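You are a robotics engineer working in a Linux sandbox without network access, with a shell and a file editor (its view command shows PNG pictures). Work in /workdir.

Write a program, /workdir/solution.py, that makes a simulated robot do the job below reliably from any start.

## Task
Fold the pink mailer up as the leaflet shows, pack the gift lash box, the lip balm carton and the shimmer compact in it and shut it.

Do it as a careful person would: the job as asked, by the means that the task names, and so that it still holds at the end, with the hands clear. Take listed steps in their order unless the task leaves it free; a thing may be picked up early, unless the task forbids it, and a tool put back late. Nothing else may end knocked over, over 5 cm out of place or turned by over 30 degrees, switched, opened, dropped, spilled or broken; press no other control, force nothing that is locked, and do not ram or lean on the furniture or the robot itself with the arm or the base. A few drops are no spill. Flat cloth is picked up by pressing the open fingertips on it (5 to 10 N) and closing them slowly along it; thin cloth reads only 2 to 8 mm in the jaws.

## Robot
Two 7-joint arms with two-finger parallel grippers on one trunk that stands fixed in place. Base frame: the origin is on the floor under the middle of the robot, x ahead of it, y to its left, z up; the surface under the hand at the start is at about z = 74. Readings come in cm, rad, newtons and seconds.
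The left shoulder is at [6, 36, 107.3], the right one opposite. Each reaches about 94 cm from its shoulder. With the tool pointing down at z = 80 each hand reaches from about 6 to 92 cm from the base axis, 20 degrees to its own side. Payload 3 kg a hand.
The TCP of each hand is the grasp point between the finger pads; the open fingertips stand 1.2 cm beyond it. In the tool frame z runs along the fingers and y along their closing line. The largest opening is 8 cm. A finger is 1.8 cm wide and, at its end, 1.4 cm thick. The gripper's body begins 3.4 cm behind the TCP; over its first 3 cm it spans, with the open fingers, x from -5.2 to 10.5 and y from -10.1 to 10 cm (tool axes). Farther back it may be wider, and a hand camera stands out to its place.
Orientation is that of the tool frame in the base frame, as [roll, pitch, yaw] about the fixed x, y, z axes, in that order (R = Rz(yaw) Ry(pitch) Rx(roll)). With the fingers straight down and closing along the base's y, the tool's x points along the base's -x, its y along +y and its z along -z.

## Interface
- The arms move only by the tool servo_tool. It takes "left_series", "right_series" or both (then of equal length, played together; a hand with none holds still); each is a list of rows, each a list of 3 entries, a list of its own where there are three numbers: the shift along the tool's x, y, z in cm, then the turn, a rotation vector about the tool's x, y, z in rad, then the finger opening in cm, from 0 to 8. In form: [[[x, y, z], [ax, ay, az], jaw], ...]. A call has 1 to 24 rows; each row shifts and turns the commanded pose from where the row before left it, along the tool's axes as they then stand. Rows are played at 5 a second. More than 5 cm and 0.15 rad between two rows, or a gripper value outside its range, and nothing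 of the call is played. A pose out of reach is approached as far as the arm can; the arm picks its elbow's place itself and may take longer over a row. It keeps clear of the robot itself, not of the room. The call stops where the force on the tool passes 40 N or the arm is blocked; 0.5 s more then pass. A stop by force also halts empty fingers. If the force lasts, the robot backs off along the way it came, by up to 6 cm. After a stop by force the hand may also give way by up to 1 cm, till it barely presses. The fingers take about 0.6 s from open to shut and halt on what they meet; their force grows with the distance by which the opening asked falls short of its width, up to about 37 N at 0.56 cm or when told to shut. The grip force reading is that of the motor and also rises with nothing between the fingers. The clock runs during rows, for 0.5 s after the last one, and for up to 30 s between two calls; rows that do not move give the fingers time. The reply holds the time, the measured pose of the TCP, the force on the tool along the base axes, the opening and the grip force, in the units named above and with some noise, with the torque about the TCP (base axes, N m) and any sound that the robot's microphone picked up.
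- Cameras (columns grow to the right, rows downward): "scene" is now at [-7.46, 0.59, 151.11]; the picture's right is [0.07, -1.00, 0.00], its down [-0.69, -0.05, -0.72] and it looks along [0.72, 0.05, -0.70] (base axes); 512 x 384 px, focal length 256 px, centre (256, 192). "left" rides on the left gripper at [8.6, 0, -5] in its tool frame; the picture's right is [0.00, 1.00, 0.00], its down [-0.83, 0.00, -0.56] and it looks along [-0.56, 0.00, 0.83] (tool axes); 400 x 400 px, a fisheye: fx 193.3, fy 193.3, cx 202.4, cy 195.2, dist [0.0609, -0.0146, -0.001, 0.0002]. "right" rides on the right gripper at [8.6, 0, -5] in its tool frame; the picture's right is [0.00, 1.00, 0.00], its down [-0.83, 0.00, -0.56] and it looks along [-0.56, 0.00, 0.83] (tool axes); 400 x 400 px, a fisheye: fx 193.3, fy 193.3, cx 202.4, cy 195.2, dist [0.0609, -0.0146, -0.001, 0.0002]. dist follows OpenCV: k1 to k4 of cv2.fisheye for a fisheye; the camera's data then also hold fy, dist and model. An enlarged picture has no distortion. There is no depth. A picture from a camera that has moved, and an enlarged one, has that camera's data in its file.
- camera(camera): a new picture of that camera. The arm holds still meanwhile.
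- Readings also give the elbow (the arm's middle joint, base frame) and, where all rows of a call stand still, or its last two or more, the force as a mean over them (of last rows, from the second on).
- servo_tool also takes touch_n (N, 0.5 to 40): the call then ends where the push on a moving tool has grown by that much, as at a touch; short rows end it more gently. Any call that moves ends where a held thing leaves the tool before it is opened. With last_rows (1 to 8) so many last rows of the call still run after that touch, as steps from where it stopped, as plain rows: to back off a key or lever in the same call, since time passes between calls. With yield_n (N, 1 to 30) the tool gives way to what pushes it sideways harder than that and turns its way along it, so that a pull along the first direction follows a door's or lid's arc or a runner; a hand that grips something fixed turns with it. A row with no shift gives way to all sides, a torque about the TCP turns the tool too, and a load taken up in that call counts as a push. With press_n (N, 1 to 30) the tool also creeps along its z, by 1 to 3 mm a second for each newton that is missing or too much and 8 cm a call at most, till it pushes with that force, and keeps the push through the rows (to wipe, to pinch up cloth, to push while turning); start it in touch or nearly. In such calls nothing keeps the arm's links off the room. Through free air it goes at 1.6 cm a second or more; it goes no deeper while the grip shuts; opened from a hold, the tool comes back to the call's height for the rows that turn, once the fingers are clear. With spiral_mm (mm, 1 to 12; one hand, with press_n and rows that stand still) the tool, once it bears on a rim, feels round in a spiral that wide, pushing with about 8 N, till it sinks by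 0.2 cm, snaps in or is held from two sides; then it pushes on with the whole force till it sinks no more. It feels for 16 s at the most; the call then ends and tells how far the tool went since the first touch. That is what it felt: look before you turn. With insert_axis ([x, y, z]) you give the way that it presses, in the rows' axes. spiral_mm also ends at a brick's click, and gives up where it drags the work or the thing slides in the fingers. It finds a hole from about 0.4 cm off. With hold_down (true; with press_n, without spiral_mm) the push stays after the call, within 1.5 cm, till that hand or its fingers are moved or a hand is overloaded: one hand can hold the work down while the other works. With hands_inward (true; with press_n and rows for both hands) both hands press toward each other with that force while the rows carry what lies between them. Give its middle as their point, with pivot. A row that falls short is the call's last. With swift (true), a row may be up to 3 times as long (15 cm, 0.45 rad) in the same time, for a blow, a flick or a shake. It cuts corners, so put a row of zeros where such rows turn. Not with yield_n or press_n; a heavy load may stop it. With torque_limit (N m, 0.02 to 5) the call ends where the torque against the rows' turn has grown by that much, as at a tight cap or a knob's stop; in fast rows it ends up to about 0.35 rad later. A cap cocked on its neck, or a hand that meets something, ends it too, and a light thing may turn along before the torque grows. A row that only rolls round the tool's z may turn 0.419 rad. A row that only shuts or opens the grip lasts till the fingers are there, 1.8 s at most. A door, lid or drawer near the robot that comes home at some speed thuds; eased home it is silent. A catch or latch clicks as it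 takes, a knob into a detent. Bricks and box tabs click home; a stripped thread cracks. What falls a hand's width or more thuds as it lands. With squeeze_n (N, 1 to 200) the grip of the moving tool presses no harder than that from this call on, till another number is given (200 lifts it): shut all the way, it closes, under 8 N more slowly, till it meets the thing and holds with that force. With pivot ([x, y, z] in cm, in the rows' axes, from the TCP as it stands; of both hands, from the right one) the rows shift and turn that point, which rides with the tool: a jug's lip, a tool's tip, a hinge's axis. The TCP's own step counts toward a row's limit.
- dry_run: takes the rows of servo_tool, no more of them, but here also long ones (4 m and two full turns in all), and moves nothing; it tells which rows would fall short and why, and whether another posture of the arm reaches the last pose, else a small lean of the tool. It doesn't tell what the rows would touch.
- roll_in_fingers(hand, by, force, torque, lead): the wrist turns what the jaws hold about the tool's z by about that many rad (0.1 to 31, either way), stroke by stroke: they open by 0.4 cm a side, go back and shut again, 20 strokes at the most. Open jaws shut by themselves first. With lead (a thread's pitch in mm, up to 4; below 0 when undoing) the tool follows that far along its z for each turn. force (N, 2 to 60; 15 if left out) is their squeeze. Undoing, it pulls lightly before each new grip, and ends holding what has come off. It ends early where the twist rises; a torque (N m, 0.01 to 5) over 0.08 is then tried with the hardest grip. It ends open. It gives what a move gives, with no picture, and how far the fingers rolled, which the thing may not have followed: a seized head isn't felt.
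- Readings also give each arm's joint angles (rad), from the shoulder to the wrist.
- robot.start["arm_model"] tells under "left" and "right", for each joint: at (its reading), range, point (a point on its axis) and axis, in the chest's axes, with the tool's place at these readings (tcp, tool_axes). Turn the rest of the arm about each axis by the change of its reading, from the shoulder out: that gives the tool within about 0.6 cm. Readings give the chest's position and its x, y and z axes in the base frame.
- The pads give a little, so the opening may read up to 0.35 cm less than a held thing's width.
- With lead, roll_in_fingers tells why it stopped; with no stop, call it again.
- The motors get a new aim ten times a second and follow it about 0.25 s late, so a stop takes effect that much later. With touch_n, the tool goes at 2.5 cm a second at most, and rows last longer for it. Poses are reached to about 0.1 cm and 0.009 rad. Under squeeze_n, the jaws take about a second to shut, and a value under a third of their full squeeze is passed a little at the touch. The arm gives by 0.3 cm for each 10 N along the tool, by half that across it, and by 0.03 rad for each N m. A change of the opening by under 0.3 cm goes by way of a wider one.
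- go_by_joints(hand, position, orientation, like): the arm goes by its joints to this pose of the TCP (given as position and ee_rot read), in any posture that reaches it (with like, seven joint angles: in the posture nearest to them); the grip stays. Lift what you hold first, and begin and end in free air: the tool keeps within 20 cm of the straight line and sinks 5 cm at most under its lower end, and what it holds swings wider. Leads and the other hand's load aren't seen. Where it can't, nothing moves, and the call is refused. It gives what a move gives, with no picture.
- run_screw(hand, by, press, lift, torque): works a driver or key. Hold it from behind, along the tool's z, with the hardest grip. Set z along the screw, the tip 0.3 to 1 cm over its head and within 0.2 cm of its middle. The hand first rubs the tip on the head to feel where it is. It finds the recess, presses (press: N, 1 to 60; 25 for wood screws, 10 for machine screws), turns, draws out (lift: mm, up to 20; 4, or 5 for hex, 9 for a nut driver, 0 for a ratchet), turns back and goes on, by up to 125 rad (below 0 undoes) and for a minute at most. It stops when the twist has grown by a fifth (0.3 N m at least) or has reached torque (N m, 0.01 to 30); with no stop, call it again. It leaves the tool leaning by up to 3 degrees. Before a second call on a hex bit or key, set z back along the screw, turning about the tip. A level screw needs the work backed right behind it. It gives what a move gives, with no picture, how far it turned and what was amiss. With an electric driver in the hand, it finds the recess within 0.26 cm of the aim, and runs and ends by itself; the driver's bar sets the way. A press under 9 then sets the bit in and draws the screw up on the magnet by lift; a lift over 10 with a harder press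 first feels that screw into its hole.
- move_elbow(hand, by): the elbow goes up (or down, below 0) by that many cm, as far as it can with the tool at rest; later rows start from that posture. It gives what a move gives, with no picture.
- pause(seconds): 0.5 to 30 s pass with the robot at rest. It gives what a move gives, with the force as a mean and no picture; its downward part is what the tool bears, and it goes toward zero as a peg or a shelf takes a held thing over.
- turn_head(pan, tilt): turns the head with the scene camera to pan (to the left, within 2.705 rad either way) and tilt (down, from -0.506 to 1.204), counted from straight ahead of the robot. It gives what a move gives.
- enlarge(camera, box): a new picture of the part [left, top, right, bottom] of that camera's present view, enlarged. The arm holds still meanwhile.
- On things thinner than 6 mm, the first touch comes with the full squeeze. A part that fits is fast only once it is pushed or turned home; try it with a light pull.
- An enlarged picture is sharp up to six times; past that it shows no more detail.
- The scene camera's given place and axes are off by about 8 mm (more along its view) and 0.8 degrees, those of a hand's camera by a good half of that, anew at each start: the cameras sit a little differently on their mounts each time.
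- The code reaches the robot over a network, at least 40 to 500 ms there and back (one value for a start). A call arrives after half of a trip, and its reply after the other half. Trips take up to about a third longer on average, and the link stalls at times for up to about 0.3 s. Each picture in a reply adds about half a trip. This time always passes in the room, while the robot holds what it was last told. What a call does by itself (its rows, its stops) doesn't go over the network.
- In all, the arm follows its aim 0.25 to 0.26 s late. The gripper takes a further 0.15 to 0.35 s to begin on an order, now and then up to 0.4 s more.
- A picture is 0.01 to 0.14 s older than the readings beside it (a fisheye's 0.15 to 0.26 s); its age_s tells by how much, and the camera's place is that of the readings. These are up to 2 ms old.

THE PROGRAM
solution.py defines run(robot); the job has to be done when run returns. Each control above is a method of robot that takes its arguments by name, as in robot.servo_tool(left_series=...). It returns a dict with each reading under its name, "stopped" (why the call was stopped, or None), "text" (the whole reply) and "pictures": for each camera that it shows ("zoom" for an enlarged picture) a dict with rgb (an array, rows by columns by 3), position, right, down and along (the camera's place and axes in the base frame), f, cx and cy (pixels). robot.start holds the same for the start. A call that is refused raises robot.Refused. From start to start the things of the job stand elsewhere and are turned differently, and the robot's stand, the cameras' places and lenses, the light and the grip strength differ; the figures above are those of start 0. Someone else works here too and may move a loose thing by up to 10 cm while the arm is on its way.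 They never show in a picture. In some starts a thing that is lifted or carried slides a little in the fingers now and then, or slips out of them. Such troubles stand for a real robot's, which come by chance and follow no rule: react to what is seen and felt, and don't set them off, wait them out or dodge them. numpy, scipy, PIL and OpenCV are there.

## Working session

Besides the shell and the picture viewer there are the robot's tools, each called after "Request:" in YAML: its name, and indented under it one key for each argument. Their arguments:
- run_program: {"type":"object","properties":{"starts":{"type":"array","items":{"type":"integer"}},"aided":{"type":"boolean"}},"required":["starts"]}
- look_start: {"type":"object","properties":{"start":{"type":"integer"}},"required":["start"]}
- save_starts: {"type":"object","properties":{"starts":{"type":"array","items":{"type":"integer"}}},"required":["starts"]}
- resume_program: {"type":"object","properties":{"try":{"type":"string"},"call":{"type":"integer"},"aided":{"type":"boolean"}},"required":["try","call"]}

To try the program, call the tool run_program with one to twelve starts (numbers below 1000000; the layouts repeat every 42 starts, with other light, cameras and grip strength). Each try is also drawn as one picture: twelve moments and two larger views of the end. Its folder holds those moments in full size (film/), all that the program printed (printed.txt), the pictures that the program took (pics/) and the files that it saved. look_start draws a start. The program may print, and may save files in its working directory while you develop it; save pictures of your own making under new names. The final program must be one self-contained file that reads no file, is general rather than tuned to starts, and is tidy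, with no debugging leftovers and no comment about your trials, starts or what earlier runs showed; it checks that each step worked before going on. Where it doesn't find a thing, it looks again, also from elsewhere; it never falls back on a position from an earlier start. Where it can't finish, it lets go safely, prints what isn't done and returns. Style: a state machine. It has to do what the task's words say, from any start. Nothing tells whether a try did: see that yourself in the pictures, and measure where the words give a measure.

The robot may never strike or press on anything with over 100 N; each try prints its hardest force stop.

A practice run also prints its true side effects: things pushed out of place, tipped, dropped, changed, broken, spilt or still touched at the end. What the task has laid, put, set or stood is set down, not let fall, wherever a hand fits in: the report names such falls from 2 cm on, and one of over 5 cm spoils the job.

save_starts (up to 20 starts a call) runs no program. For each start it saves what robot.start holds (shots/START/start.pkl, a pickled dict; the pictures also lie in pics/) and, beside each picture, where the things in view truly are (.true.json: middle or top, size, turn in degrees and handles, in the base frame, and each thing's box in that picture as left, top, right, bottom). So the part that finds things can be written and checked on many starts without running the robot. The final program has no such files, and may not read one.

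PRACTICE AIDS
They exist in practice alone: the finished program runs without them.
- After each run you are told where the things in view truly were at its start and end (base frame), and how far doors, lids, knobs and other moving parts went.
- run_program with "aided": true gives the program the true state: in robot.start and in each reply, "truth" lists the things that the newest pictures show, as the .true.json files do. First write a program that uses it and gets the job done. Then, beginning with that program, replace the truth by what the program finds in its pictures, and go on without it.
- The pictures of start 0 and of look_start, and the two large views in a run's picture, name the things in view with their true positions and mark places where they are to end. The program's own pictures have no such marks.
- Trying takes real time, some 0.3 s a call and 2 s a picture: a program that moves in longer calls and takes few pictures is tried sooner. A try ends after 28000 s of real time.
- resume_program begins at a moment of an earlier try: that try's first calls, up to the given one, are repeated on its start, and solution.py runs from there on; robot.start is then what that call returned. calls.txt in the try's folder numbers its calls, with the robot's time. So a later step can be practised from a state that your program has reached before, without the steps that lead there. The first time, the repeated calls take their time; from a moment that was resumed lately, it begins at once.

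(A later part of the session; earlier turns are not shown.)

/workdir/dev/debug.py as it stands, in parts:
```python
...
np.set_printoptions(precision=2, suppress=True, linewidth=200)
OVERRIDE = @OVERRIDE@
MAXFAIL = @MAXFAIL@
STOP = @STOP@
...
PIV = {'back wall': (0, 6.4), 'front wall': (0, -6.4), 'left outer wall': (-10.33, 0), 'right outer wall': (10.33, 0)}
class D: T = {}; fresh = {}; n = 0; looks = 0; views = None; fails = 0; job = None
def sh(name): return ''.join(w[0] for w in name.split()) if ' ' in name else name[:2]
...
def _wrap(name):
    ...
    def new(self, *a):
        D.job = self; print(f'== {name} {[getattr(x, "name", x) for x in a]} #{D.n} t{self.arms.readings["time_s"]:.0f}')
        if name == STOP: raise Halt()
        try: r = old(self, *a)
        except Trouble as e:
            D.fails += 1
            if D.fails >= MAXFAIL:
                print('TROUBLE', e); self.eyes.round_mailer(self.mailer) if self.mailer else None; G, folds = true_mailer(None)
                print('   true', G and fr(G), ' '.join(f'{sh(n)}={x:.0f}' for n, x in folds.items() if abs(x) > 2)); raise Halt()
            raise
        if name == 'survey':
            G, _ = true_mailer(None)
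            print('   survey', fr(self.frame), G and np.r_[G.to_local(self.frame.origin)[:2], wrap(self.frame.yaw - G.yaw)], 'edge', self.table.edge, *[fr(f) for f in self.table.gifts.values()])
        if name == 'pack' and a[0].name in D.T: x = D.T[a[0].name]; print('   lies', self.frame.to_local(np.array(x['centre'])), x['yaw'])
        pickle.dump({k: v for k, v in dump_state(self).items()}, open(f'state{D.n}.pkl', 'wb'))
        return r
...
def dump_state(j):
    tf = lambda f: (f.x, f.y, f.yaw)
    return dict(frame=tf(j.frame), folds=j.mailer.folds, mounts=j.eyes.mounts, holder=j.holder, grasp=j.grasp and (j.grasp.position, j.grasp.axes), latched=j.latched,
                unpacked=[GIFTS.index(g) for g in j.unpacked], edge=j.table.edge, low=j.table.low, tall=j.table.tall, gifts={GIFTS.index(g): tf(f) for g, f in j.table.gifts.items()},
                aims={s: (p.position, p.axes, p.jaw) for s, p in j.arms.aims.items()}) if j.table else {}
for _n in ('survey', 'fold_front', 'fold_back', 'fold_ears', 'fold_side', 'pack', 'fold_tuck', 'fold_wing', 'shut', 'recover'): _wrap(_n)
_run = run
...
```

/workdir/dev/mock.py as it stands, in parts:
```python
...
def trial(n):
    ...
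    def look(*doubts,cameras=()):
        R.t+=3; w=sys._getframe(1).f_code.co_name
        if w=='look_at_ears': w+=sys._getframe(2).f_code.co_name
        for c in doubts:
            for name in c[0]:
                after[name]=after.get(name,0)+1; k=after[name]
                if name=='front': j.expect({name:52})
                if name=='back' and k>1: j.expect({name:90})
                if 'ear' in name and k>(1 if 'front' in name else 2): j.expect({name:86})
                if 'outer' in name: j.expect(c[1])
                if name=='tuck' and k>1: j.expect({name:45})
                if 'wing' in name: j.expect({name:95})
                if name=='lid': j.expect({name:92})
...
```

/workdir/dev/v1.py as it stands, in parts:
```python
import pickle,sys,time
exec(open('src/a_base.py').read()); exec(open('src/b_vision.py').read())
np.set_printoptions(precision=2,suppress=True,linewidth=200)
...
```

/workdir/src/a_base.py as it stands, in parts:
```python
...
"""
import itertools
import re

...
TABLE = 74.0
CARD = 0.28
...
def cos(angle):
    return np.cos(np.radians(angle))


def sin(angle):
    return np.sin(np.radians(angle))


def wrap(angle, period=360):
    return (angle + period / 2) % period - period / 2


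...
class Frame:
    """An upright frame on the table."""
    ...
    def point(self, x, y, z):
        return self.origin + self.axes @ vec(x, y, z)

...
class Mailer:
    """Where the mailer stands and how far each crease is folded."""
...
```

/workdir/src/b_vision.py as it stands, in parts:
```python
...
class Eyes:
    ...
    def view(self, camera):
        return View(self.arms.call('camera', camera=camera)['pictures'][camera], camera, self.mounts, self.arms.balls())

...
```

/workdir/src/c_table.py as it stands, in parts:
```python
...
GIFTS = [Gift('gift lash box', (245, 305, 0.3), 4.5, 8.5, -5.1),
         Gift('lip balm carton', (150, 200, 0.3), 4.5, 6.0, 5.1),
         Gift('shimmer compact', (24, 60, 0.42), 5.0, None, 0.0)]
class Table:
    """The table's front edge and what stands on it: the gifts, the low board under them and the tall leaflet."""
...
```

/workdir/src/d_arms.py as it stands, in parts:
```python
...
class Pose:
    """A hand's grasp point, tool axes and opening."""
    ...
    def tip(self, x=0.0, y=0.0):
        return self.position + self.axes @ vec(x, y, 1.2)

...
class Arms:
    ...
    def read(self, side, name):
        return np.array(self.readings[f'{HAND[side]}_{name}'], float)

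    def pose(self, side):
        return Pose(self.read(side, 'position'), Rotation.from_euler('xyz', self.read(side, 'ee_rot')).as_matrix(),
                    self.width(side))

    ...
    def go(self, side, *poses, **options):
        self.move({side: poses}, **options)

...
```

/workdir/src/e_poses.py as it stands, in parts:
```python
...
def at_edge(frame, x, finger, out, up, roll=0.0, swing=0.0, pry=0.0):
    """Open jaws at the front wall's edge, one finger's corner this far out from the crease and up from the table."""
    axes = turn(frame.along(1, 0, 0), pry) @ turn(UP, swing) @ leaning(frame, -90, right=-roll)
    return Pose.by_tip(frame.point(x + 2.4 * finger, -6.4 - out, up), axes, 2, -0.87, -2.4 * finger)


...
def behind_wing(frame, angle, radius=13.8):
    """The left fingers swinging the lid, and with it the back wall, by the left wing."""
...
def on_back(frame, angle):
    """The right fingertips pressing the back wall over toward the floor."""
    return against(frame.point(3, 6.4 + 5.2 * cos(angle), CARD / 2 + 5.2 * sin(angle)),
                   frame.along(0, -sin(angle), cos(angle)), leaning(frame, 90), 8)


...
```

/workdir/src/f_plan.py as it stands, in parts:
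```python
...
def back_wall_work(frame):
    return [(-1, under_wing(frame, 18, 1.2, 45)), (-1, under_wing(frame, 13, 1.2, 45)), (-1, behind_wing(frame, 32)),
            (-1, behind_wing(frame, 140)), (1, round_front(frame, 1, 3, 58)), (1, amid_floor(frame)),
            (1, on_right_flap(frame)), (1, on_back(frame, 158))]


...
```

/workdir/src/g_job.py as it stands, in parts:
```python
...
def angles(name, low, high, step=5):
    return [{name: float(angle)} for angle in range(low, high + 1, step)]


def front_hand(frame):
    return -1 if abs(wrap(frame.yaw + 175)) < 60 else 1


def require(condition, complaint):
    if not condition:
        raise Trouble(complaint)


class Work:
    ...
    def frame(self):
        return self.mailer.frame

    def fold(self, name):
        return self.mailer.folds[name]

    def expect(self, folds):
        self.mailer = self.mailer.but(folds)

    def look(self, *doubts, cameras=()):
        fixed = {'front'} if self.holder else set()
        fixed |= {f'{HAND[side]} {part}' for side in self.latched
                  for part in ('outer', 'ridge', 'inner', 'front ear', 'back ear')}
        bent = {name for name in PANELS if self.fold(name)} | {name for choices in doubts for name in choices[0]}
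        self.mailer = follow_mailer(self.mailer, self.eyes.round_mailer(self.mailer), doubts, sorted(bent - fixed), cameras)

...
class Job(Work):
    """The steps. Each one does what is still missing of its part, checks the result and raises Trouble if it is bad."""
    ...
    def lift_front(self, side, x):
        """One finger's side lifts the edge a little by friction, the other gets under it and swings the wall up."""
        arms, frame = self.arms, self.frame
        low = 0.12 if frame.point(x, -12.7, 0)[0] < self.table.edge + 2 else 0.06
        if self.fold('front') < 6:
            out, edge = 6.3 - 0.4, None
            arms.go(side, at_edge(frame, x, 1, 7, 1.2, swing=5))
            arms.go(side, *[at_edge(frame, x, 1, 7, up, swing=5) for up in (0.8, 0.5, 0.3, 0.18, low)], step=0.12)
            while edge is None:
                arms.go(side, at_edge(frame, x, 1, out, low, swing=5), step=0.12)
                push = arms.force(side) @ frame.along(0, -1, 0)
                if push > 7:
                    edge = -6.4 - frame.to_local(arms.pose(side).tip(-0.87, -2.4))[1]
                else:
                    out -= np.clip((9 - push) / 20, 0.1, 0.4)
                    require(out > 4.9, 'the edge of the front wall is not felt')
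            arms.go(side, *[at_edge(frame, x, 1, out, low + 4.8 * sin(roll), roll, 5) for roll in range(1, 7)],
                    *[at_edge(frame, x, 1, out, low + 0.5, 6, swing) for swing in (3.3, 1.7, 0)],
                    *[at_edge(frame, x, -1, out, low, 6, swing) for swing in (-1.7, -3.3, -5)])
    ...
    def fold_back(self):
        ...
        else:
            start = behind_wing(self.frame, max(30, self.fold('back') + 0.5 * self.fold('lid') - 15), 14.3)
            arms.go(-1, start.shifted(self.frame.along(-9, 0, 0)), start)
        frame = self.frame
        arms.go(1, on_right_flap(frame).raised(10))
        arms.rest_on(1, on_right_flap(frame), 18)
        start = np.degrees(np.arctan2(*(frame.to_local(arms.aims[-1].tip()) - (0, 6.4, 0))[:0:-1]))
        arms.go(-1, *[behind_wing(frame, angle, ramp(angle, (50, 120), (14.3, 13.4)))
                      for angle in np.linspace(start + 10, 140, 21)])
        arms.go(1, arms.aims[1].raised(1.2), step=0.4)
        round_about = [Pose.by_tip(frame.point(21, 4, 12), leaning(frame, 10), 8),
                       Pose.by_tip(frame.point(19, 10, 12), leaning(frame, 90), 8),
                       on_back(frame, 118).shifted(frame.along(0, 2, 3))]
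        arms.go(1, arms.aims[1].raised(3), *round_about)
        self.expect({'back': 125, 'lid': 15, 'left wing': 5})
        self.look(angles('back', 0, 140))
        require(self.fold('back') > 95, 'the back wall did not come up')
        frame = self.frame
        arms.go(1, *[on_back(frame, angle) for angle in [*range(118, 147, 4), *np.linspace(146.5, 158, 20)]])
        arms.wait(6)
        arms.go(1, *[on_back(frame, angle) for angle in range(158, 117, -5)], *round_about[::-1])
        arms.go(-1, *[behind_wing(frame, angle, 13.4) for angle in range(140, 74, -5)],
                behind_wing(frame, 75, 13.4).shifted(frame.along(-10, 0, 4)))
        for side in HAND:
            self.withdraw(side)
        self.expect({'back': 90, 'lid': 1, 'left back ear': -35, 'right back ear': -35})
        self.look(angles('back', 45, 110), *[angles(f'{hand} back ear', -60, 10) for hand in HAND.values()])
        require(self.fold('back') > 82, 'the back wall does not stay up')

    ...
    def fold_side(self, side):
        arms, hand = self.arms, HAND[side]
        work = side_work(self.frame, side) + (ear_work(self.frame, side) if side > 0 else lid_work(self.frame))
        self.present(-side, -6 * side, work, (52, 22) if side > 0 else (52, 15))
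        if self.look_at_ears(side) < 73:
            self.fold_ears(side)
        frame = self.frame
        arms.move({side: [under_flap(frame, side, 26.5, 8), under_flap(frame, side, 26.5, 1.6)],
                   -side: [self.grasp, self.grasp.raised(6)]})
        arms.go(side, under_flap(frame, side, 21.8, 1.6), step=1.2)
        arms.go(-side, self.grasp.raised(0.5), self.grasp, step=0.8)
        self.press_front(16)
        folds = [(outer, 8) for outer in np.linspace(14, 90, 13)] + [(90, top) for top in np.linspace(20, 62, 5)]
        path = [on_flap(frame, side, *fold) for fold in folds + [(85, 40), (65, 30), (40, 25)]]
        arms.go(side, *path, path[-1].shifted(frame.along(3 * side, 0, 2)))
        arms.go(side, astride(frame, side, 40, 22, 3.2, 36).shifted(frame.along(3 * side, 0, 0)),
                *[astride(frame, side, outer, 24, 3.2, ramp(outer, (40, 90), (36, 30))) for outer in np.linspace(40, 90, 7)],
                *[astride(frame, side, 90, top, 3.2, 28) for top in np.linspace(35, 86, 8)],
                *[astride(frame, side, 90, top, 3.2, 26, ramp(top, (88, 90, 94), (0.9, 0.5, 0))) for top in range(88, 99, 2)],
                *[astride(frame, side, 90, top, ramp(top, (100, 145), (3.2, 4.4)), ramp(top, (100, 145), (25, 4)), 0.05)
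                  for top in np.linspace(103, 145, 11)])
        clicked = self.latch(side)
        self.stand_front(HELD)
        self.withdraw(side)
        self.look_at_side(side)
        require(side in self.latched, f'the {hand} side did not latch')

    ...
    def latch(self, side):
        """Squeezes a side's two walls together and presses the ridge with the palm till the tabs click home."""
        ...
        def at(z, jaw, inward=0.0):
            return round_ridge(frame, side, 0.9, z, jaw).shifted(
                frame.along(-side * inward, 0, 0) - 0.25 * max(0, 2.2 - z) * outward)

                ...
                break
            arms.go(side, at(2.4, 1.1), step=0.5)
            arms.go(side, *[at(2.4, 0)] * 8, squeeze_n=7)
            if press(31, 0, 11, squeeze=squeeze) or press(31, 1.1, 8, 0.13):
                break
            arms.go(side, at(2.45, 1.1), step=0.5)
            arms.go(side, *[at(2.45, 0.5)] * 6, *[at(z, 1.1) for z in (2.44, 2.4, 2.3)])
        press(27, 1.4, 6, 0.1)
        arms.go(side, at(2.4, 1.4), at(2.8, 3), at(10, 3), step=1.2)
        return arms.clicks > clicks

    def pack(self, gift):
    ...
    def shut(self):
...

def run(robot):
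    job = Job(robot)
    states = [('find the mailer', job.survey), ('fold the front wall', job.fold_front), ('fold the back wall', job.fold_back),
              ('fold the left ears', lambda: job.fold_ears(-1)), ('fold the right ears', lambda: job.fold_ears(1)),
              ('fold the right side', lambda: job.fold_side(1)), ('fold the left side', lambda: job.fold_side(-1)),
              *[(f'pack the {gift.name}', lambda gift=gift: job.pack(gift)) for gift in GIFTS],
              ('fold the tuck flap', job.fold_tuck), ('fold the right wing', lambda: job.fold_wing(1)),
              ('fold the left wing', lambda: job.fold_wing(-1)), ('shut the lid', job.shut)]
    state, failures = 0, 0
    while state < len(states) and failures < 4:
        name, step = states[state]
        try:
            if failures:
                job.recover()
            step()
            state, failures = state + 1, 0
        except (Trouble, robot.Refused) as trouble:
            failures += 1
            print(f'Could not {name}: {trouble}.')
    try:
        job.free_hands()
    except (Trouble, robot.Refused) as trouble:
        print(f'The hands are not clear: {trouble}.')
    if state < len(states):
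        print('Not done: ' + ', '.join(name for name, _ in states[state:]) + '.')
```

```bash
cd /workdir && cat > dev/ed.py <<'EOF'
def sub(path, a, b):
    s=open(path).read(); assert s.count(a)==1,(path,a,s.count(a)); open(path,'w').write(s.replace(a,b))
A,B,C,R,P,F,G,H,D='src/a_base.py','src/b_vision.py','src/c_table.py','src/d_arms.py','src/e_poses.py','src/f_plan.py','src/g_job.py','src/h_run.py','dev/debug.py'
EOF
cat > build.sh <<'EOF'
#!/bin/bash
# ./build.sh            -> final program ; ./build.sh debug OVERRIDE MAXFAIL STOP [state.pkl]
cd /workdir; cat src/*.py > solution.py
if [ "$1" = debug ]; then python3 - "${2:-1}" "${3:-1}" "${4:-none}" "$5" >> solution.py <<'E'
import sys,base64
o,m,s,r=sys.argv[1:]
print(open('dev/debug.py').read().replace('@OVERRIDE@',o).replace('@MAXFAIL@',m).replace('@STOP@',repr(s)).replace('@RESUME@',repr(base64.b64encode(open(r,'rb').read())) if r else 'None'))
E
fi
python3 -m py_compile solution.py && wc -l solution.py
EOF
cat > src/h_run.py <<'EOF'


# ---------------------------------------------------------------- the state machine

TRIES = 4


class State(enum.Enum):
    SURVEY = 'find the mailer'
    FRONT_WALL = 'fold up the front wall'
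    BACK_WALL = 'fold up the back wall'
    LEFT_EARS = 'fold in the left ears'
    RIGHT_EARS = 'fold in the right ears'
    RIGHT_SIDE = 'roll in the right side'
    LEFT_SIDE = 'roll in the left side'
    LASH_BOX = 'pack the gift lash box'
    BALM = 'pack the lip balm carton'
    COMPACT = 'pack the shimmer compact'
    TUCK = 'fold the tuck flap'
    RIGHT_WING = 'fold the right wing'
    LEFT_WING = 'fold the left wing'
    LID = 'shut the lid'
    RECOVER = 'let go and look again'
    FINISH = 'take the hands away'
    END = 'end'


def run(robot):
    job = Job(robot)
    machine = {  # state: (its action, the action's arguments, the state that follows if it works)
        State.SURVEY: (job.survey, (), State.FRONT_WALL),
        State.FRONT_WALL: (job.fold_front, (), State.BACK_WALL),
        State.BACK_WALL: (job.fold_back, (), State.LEFT_EARS),
        State.LEFT_EARS: (job.fold_ears, (-1,), State.RIGHT_EARS),
        State.RIGHT_EARS: (job.fold_ears, (1,), State.RIGHT_SIDE),
        State.RIGHT_SIDE: (job.fold_side, (1,), State.LEFT_SIDE),
        State.LEFT_SIDE: (job.fold_side, (-1,), State.LASH_BOX),
        State.LASH_BOX: (job.pack, (GIFTS[0],), State.BALM),
        State.BALM: (job.pack, (GIFTS[1],), State.COMPACT),
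        State.COMPACT: (job.pack, (GIFTS[2],), State.TUCK),
        State.TUCK: (job.fold_tuck, (), State.RIGHT_WING),
        State.RIGHT_WING: (job.fold_wing, (1,), State.LEFT_WING),
        State.LEFT_WING: (job.fold_wing, (-1,), State.LID),
        State.LID: (job.shut, (), State.FINISH),
        State.RECOVER: (job.recover, (), None),
        State.FINISH: (job.free_hands, (), State.END),
    }
    to_do = [state for state in machine if state not in (State.RECOVER, State.FINISH)]
    state, failures = State.SURVEY, 0
    while state is not State.END:
        action, arguments, following = machine[state]
        try:
            action(*arguments)
        except (Trouble, robot.Refused) as trouble:
            print(f'Could not {state.value}: {trouble}.')
            failures += 1
            state = State.RECOVER if failures < TRIES and to_do else State.FINISH if failures < TRIES + 2 else State.END
        else:
            if state in to_do:
                to_do.remove(state)
                failures = 0
            state = following or to_do[0]
    print('Not done: ' + ', '.join(state.value for state in to_do) + '.' if to_do else 'The mailer is packed and shut.')
EOF
python3 - <<'EOF'
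exec(open('dev/ed.py').read())
sub(G,"""    return -1 if abs(wrap(frame.yaw + 175)) < 60 else 1""",
"""    \"\"\"The hand that lifts the front wall: the one on whose side that wall lies.\"\"\"
    return -1 if -240 < wrap(frame.yaw + 90) - 90 < (-100 if frame.x > 48 else -115) else 1""")
sub(G,"""        low = 0.12 if frame.point(x, -12.7, 0)[0] < self.table.edge + 2 else 0.06
        if self.fold('front') < 6:
            out, edge = 6.3 - 0.4, None
            arms.go(side, at_edge(frame, x, 1, 7, 1.2, swing=5))
            arms.go(side, *[at_edge(frame, x, 1, 7, up, swing=5) for up in (0.8, 0.5, 0.3, 0.18, low)], step=0.12)
""","""        if self.fold('front') < 6:
            out, edge = 6.3 - 0.4, None
            arms.go(side, at_edge(frame, x, 1, 7.3, 1.2, swing=5))
            arms.go(side, at_edge(frame, x, 1, 7.2, 0.3, swing=5), at_edge(frame, x, 1, 6.8, 0.22, swing=5), step=0.12)
            low = 0.13 - np.clip(arms.pose(side).tip(-0.87, -2.4)[2] - TABLE - 0.22, -0.1, 0.05)
            arms.go(side, at_edge(frame, x, 1, 6.7, low, swing=5))
""")
sub(G,"""                      for angle in np.linspace(start + 10, 140, 21)])""","""                      for angle in np.linspace(start + 10, 151, 23)])""")
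sub(G,"""        self.expect({'back': 125, 'lid': 15, 'left wing': 5})
        self.look(angles('back', 0, 140))
        require(self.fold('back') > 95, 'the back wall did not come up')""","""        self.expect({'back': 138, 'lid': 10, 'left wing': 8})
        self.look(angles('back', 0, 150))
        require(self.fold('back') > 132, 'the back wall did not come over')""")
sub(G,"""[*range(118, 147, 4), *np.linspace(146.5, 158, 20)]""","""[*range(120, 137, 4), *np.linspace(138, 158, 19)]""")
sub(G,"""for angle in range(140, 74, -5)],""","""for angle in range(150, 74, -5)],""")
sub(P,"""frame.point(3, 6.4 + 5.2 * cos(angle), CARD / 2 + 5.2 * sin(angle))""","""frame.point(3, 6.4 + 5.7 * cos(angle), CARD / 2 + 5.7 * sin(angle))""")
sub(F,"behind_wing(frame, 140)","behind_wing(frame, 150)")
sub(G,"        clicked = self.latch(side)\n","        self.latch(side)\n")
sub(G,"""        arms.go(side, at(2.4, 1.4), at(2.8, 3), at(10, 3), step=1.2)
        return arms.clicks > clicks
""","""        arms.go(side, at(2.4, 1.4), at(2.8, 3), at(10, 3), step=1.2)
""")
s=open(G).read(); i=s.index('\n\ndef run(robot):'); open(G,'w').write(s[:i])
sub(A,"import itertools\n","import enum\nimport itertools\n")
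sub(D,"""        D.job = self; print(f'== {name}""","""        D.job = self
        if RESUME and D.done < RESUME['done']:
            if not D.done: load_state(self, RESUME)
            D.done += 1; return
        top = __import__('sys')._getframe(1).f_code.co_name == 'run' and name != 'recover'
        print(f'== {name}""")
sub(D,"""        pickle.dump({k: v""","""        D.done += top
        pickle.dump({k: v""")
sub(D,"class D: T = {};","RESUME = @RESUME@\nRESUME = RESUME and pickle.loads(__import__('base64').b64decode(RESUME))\nclass D: done = 0; T = {};")
sub(D,"    return dict(frame=tf(j.frame),","    return dict(done=D.done, frame=tf(j.frame),")
sub(D,"for _n in ('survey'","""def load_state(j, s):
    j.mailer = Mailer(Frame(*s['frame']), s['folds']); j.eyes.mounts.update(s['mounts']); j.holder = s['holder']; j.latched = s['latched']
    j.grasp = s['grasp'] and Pose(*s['grasp'], 0); j.unpacked = [GIFTS[i] for i in s['unpacked']]
    t = j.table = Table.__new__(Table); t.edge, t.low, t.tall = s['edge'], s['low'], s['tall']; t.gifts = {GIFTS[i]: Frame(*f) for i, f in s['gifts'].items()}
    j.arms.aims = {k: Pose(*v) for k, v in s['aims'].items()}; j.eyes.overview = j.eyes.view('scene')
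for _n in ('survey'""")
EOF
sed -i "s/if name=='back' and k>1: j.expect({name:90})/if name=='back' and k>1: j.expect({name:90})/" dev/mock.py
./build.sh debug 1 2 && python3 dev/mock.py 1 7 12 16 2
```

```text
1742 solution.py
1 (56,10,-86) (49,24,-90) (52,15,-90) t872 n288 gj13
7 (52,6,-105) (47,24,-90) (52,22,-90) t869 n286 gj14
      fold_front:176r lim -0.0 [ 2.9 -1.1 -2.2  1.9 -0.3  0.6 -1.6]
      fold_front:179r lim -0.0 [ 2.9 -1.1 -2.3  1.9 -0.3  0.6 -1.6]
12 (53,27,-149) (46,24,-90) (52,22,-90) (52,24,-90) (52,15,-90) t909 n292 gj19
16 (40,17,-67) (46,24,-90) (52,22,-90) (52,25,-90) (52,15,-90) t893 n291 gj16
2 (54,25,-91) (49,24,-90) (52,15,-90) t873 n288 gj14
```

Request:
run_program:
  starts: [1,7,12,16]
  aided: true

```text
start 1: the program ran to its end; ended at 853 s after 382 calls; force stops 0; side effects: none; picture: runs/055_start1/film.png
truly, at the start (base frame, cm): pink mailer middle [55.9, 10.0, 74.1], turned -86.0 degrees; gift lash box middle [69.8, -24.9, 75.4], turned -7.0 degrees; pink mailer inside top [56.3, 10.0, 74.3], turned -86.0 degrees; lip balm carton middle [61.1, -23.9, 75.4], turned -7.0 degrees; shimmer compact middle [52.4, -22.8, 75.4], turned -97.0 degrees; pink mailer left back ear middle [64.3, 23.5, 74.1], turned to 0.0 degrees (shut 90.0, open 0.0); pink mailer left lid wing middle [74.1, 23.0, 74.1], turned to 0.0 degrees (shut 90.0, open 0.0); pink mailer left outer wall middle [54.9, 23.4, 74.1], turned to 0.0 degrees (shut 90.0, open 0.0); pink mailer left wall top middle [54.6, 26.9, 74.1], turned to 0.0 degrees (shut 90.0, open 0.0); pink mailer left inner wall middle [54.4, 30.3, 74.1], turned to 0.0 degrees (shut 90.0, open 0.0); pink mailer back wall middle [65.5, 10.7, 74.1], turned to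 -0.0 degrees (shut 90.0, open 0.0); pink mailer lid middle [74.8, 11.5, 74.1], turned to 0.0 degrees (shut 90.0, open 0.0); gift board middle [61.1, -23.9, 74.3], turned -97.0 degrees; pink mailer left front ear middle [45.6, 22.1, 74.1], turned to -0.0 degrees (shut 90.0, open 0.0); pink mailer tuck flap middle [83.8, 12.2, 74.1], turned to -0.0 degrees (shut 90.0, open 0.0); pink mailer front wall middle [46.5, 9.2, 74.1], turned to 0.0 degrees (shut 90.0, open 0.0)
truly, at the end (base frame, cm): pink mailer middle [51.6, 22.0, 74.1], turned -90.0 degrees; pink mailer left wall top middle [51.6, 32.0, 80.5], turned to 88.9 degrees (shut 90.0, open 0.0); pink mailer left front ear middle [47.7, 32.0, 77.4], turned to 89.5 degrees (shut 90.0, open 0.0); pink mailer left outer wall middle [51.5, 32.4, 77.3], turned to 89.6 degrees (shut 90.0, open 0.0); pink mailer left inner wall middle [51.6, 31.7, 77.4], turned to 90.4 degrees (shut 90.0, open 0.0); pink mailer lid middle [51.7, 22.0, 80.2], turned to 91.9 degrees (shut 90.0, open 0.0); pink mailer front wall middle [44.9, 22.0, 77.3], turned to 84.5 degrees (shut 90.0, open 0.0); pink mailer tuck flap middle [45.5, 22.0, 77.2], turned to 87.5 degrees (shut 90.0, open 0.0); pink mailer back wall middle [58.0, 22.0, 77.3], turned to 90.1 degrees (shut 90.0, open 0.0)
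truly, parts that move: pink mailer left back ear turns from 90 (shut) to 0 (open) degrees: 0 at the start, -49.9 to 146.8 on the way, 89.6 at the end; pink mailer left lid wing turns from 90 (shut) to 0 (open) degrees: 0 at the start, 0 to 172 on the way, 95.6 at the end; pink mailer left outer wall turns from 90 (shut) to 0 (open) degrees: 0 at the start, 0 to 90 on the way, 89.6 at the end; pink mailer left wall top turns from 90 (shut) to 0 (open) degrees: 0 at the start, 0 to 98.1 on the way, 88.9 at the end; pink mailer left inner wall turns from 90 (shut) to 0 (open) degrees: 0 at the start, 0 to 108.5 on the way, 90.4 at the end; pink mailer back wall turns from 90 (shut) to 0 (open) degrees: -0 at the start, -0 to 153.7 on the way, 90.1 at the end; pink mailer lid turns from 90 (shut) to 0 (open) degrees: 0 at the start, -3.3 to 91.9 on the way, 91.9 at the end; pink mailer left front ear turns from 90 (shut) to 0 (open) degrees: -0 at the start, -0 to 157 on the way, 89.5 at the end

start 7: the program ran to its end; ended at 841 s after 381 calls; force stops 0; side effects: none; picture: runs/055_start7/film.png
truly, at the start (base frame, cm): pink mailer middle [51.7, 6.2, 74.1], turned -105.0 degrees; gift lash box middle [49.8, -43.5, 75.4], turned -91.0 degrees; pink mailer inside top [52.0, 6.1, 74.3], turned -105.0 degrees; lip balm carton middle [50.1, -34.7, 75.4], turned -91.0 degrees; shimmer compact middle [50.3, -25.9, 75.4], turned 179.0 degrees; pink mailer front wall middle [42.5, 8.7, 74.1], turned to 0.0 degrees (shut 90.0, open 0.0); pink mailer left front ear middle [46.0, 21.1, 74.1], turned to -0.0 degrees (shut 90.0, open 0.0); pink mailer left outer wall middle [55.2, 19.2, 74.1], turned to 0.0 degrees (shut 90.0, open 0.0);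 pink mailer back wall middle [60.9, 3.7, 74.1], turned to -0.0 degrees (shut 90.0, open 0.0); pink mailer right front ear middle [39.2, -3.7, 74.1], turned to -0.0 degrees (shut 90.0, open 0.0); pink mailer right outer wall middle [48.1, -6.8, 74.1], turned to 0.0 degrees (shut 90.0, open 0.0); pink mailer left wall top middle [56.2, 22.6, 74.1], turned to 0.0 degrees (shut 90.0, open 0.0); pink mailer right wall top middle [47.1, -10.2, 74.1], turned to 0.0 degrees (shut 90.0, open 0.0); pink mailer left back ear middle [64.2, 16.1, 74.1], turned to 0.0 degrees (shut 90.0, open 0.0); pink mailer right back ear middle [57.3, -8.7, 74.1], turned to 0.0 degrees (shut 90.0, open 0.0); pink mailer left inner wall middle [57.1, 25.9, 74.1], turned to 0.0 degrees (shut 90.0, open 0.0)
truly, at the end (base frame, cm): pink mailer middle [52.4, 21.7, 74.1], turned -90.0 degrees; pink mailer left wall top middle [52.3, 31.7, 80.5], turned to 88.9 degrees (shut 90.0, open 0.0); pink mailer left front ear middle [48.5, 31.7, 77.4], turned to 89.5 degrees (shut 90.0, open 0.0); pink mailer left outer wall middle [52.3, 32.0, 77.3], turned to 89.6 degrees (shut 90.0, open 0.0); gift board middle [50.1, -34.7, 74.3], turned 179.0 degrees; pink mailer left inner wall middle [52.3, 31.3, 77.4], turned to 90.4 degrees (shut 90.0, open 0.0); pink mailer front wall middle [45.7, 21.7, 77.3], turned to 84.5 degrees (shut 90.0, open 0.0); pink mailer lid middle [52.4, 21.7, 80.2], turned to 91.2 degrees (shut 90.0, open 0.0); pink mailer tuck flap middle [46.2, 21.7, 77.2], turned to 88.2 degrees (shut 90.0, open 0.0); pink mailer back wall middle [58.7, 21.7, 77.3], turned to 90.9 degrees (shut 90.0, open 0.0)
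truly, parts that move: pink mailer front wall turns from 90 (shut) to 0 (open) degrees: 0 at the start, 0 to 97.7 on the way, 84.5 at the end; pink mailer left front ear turns from 90 (shut) to 0 (open) degrees: -0 at the start, -0 to 157.2 on the way, 89.5 at the end; pink mailer left outer wall turns from 90 (shut) to 0 (open) degrees: 0 at the start, 0 to 90.4 on the way, 89.6 at the end; pink mailer back wall turns from 90 (shut) to 0 (open) degrees: -0 at the start, -0 to 154 on the way, 90.9 at the end; pink mailer right front ear turns from 90 (shut) to 0 (open) degrees: -0 at the start, -0 to 152.7 on the way, 89.5 at the end; pink mailer right outer wall turns from 90 (shut) to 0 (open) degrees: 0 at the start, -0.3 to 90.4 on the way, 89.6 at the end; pink mailer left wall top turns from 90 (shut) to 0 (open) degrees: 0 at the start, 0 to 98.3 on the way, 88.9 at the end; pink mailer right wall top turns from 90 (shut) to 0 (open) degrees: 0 at the start, -0.1 to 88.9 on the way, 86.2 at the end

start 12: the program ran to its end; ended at 915 s after 433 calls; force stops 1, the hardest at 40 N; side effects: none; picture: runs/055_start12/film.png
truly, at the start (base frame, cm): pink mailer middle [53.1, 27.4, 74.1], turned -149.0 degrees; gift lash box middle [60.8, -14.3, 75.4], turned 43.0 degrees; pink mailer inside top [53.3, 27.1, 74.3], turned -149.0 degrees; lip balm carton middle [54.3, -20.2, 75.4], turned 43.0 degrees; shimmer compact middle [47.9, -26.2, 75.4], turned -47.0 degrees; gift board middle [54.3, -20.2, 74.3], turned -47.0 degrees; pink mailer left outer wall middle [64.6, 34.4, 74.1], turned to 0.0 degrees (shut 90.0, open 0.0); pink mailer left back ear middle [69.0, 26.1, 74.1], turned to 0.0 degrees (shut 90.0, open 0.0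); pink mailer left wall top middle [67.6, 36.2, 74.1], turned to 0.0 degrees (shut 90.0, open 0.0); pink mailer back wall middle [58.0, 19.3, 74.1], turned to -0.0 degrees (shut 90.0, open 0.0); pink mailer left inner wall middle [70.5, 38.0, 74.1], turned to 0.0 degrees (shut 90.0, open 0.0); pink mailer left front ear middle [59.2, 42.2, 74.1], turned to -0.0 degrees (shut 90.0, open 0.0); pink mailer front wall middle [48.1, 35.6, 74.1], turned to 0.0 degrees (shut 90.0, open 0.0); pink mailer left lid wing middle [72.9, 17.1, 74.1], turned to 0.0 degrees (shut 90.0, open 0.0); pink mailer lid middle [62.9, 11.2, 74.1], turned to 0.0 degrees (shut 90.0, open 0.0); pink mailer right outer wall middle [41.5, 20.4, 74.1], turned to 0.0 degrees (shut 90.0, open 0.0)
truly, at the end (base frame, cm): pink mailer middle [52.1, 15.0, 74.1], turned -90.0 degrees; pink mailer left wall top middle [52.1, 25.0, 80.5], turned to 88.4 degrees (shut 90.0, open 0.0); pink mailer left front ear middle [48.3, 25.0, 77.4], turned to 89.5 degrees (shut 90.0, open 0.0); pink mailer left outer wall middle [52.1, 25.4, 77.3], turned to 89.6 degrees (shut 90.0, open 0.0); pink mailer left inner wall middle [52.1, 24.6, 77.4], turned to 91.0 degrees (shut 90.0, open 0.0); pink mailer front wall middle [45.4, 15.1, 77.3], turned to 84.4 degrees (shut 90.0, open 0.0); pink mailer lid middle [52.1, 15.0, 80.2], turned to 90.9 degrees (shut 90.0, open 0.0); pink mailer tuck flap middle [45.9, 15.0, 77.2], turned to 88.6 degrees (shut 90.0, open 0.0)
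truly, parts that move: pink mailer left outer wall turns from 90 (shut) to 0 (open) degrees: 0 at the start, 0 to 90.4 on the way, 89.6 at the end; pink mailer left back ear turns from 90 (shut) to 0 (open) degrees: 0 at the start, -40.2 to 146.2 on the way, 89.6 at the end; pink mailer left wall top turns from 90 (shut) to 0 (open) degrees: 0 at the start, 0 to 96.4 on the way, 88.4 at the end; pink mailer back wall turns from 90 (shut) to 0 (open) degrees: -0 at the start, -0 to 151.2 on the way, 91.2 at the end; pink mailer left inner wall turns from 90 (shut) to 0 (open) degrees: 0 at the start, 0 to 109.1 on the way, 91 at the end; pink mailer left front ear turns from 90 (shut) to 0 (open) degrees: -0 at the start, -0 to 156.7 on the way, 89.5 at the end; pink mailer front wall turns from 90 (shut) to 0 (open) degrees: 0 at the start, 0 to 96.5 on the way, 84.4 at the end; pink mailer left lid wing turns from 90 (shut) to 0 (open) degrees: 0 at the start, 0 to 172 on the way, 94.3 at the end

start 16: the program ran to its end; ended at 797 s after 394 calls; force stops 0; side effects: none; picture: runs/055_start16/film.png
truly, at the start (base frame, cm): pink mailer middle [40.1, 17.3, 74.1], turned -67.0 degrees; gift lash box middle [50.5, -17.9, 75.4], turned 64.0 degrees; pink mailer inside top [40.4, 17.4, 74.3], turned -67.0 degrees; lip balm carton middle [46.7, -25.8, 75.4], turned 64.0 degrees; shimmer compact middle [42.9, -33.8, 75.4], turned -26.0 degrees; pink mailer right back ear middle [53.7, 9.1, 74.1], turned to 0.0 degrees (shut 90.0, open 0.0); pink mailer right lid wing middle [62.1, 14.0, 74.1], turned to 0.0 degrees (shut 90.0, open 0.0); pink mailer back wall middle [48.9, 21.0, 74.1], turned to -0.0 degrees (shut 90.0, open 0.0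); pink mailer right outer wall middle [45.3, 4.8, 74.1], turned to 0.0 degrees (shut 90.0, open 0.0); pink mailer right wall top middle [46.6, 1.6, 74.1], turned to 0.0 degrees (shut 90.0, open 0.0); pink mailer lid middle [57.5, 24.6, 74.1], turned to 0.0 degrees (shut 90.0, open 0.0); pink mailer right inner wall middle [47.9, -1.5, 74.1], turned to 0.0 degrees (shut 90.0, open 0.0); gift board middle [46.7, -25.8, 74.3], turned -26.0 degrees; pink mailer tuck flap middle [65.9, 28.1, 74.1], turned to -0.0 degrees (shut 90.0, open 0.0); pink mailer right front ear middle [36.3, 1.8, 74.1], turned to -0.0 degrees (shut 90.0, open 0.0); pink mailer front wall middle [31.3, 13.6, 74.1], turned to 0.0 degrees (shut 90.0, open 0.0)
truly, at the end (base frame, cm): pink mailer middle [50.8, 14.8, 74.1], turned -90.0 degrees; pink mailer left wall top middle [50.8, 24.8, 80.5], turned to 88.9 degrees (shut 90.0, open 0.0); pink mailer left front ear middle [47.0, 24.8, 77.4], turned to 89.5 degrees (shut 90.0, open 0.0); pink mailer left outer wall middle [50.8, 25.2, 77.3], turned to 89.6 degrees (shut 90.0, open 0.0); pink mailer left inner wall middle [50.8, 24.5, 77.4], turned to 90.5 degrees (shut 90.0, open 0.0); gift board middle [46.7, -25.8, 74.3], turned -26.0 degrees; pink mailer lid middle [50.9, 14.8, 80.2], turned to 90.9 degrees (shut 90.0, open 0.0); pink mailer front wall middle [44.1, 14.8, 77.3], turned to 84.5 degrees (shut 90.0, open 0.0); pink mailer tuck flap middle [44.7, 14.8, 77.2], turned to 88.6 degrees (shut 90.0, open 0.0)
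truly, parts that move: pink mailer right back ear turns from 90 (shut) to 0 (open) degrees: 0 at the start, -52.1 to 146.9 on the way, 89.6 at the end; pink mailer right lid wing turns from 90 (shut) to 0 (open) degrees: 0 at the start, 0 to 172 on the way, 95.1 at the end; pink mailer back wall turns from 90 (shut) to 0 (open) degrees: -0 at the start, -0 to 154.3 on the way, 91.2 at the end; pink mailer right outer wall turns from 90 (shut) to 0 (open) degrees: 0 at the start, -0.4 to 90.4 on the way, 89.6 at the end; pink mailer right wall top turns from 90 (shut) to 0 (open) degrees: 0 at the start, -0.1 to 87.6 on the way, 85.3 at the end; pink mailer lid turns from 90 (shut) to 0 (open) degrees: 0 at the start, -2.7 to 90.9 on the way, 90.9 at the end; pink mailer right inner wall turns from 90 (shut) to 0 (open) degrees: 0 at the start, 0 to 113.6 on the way, 94 at the end; pink mailer tuck flap turns from 90 (shut) to 0 (open) degrees: -0 at the start, -0 to 120.2 on the way, 88.6 at the end
```

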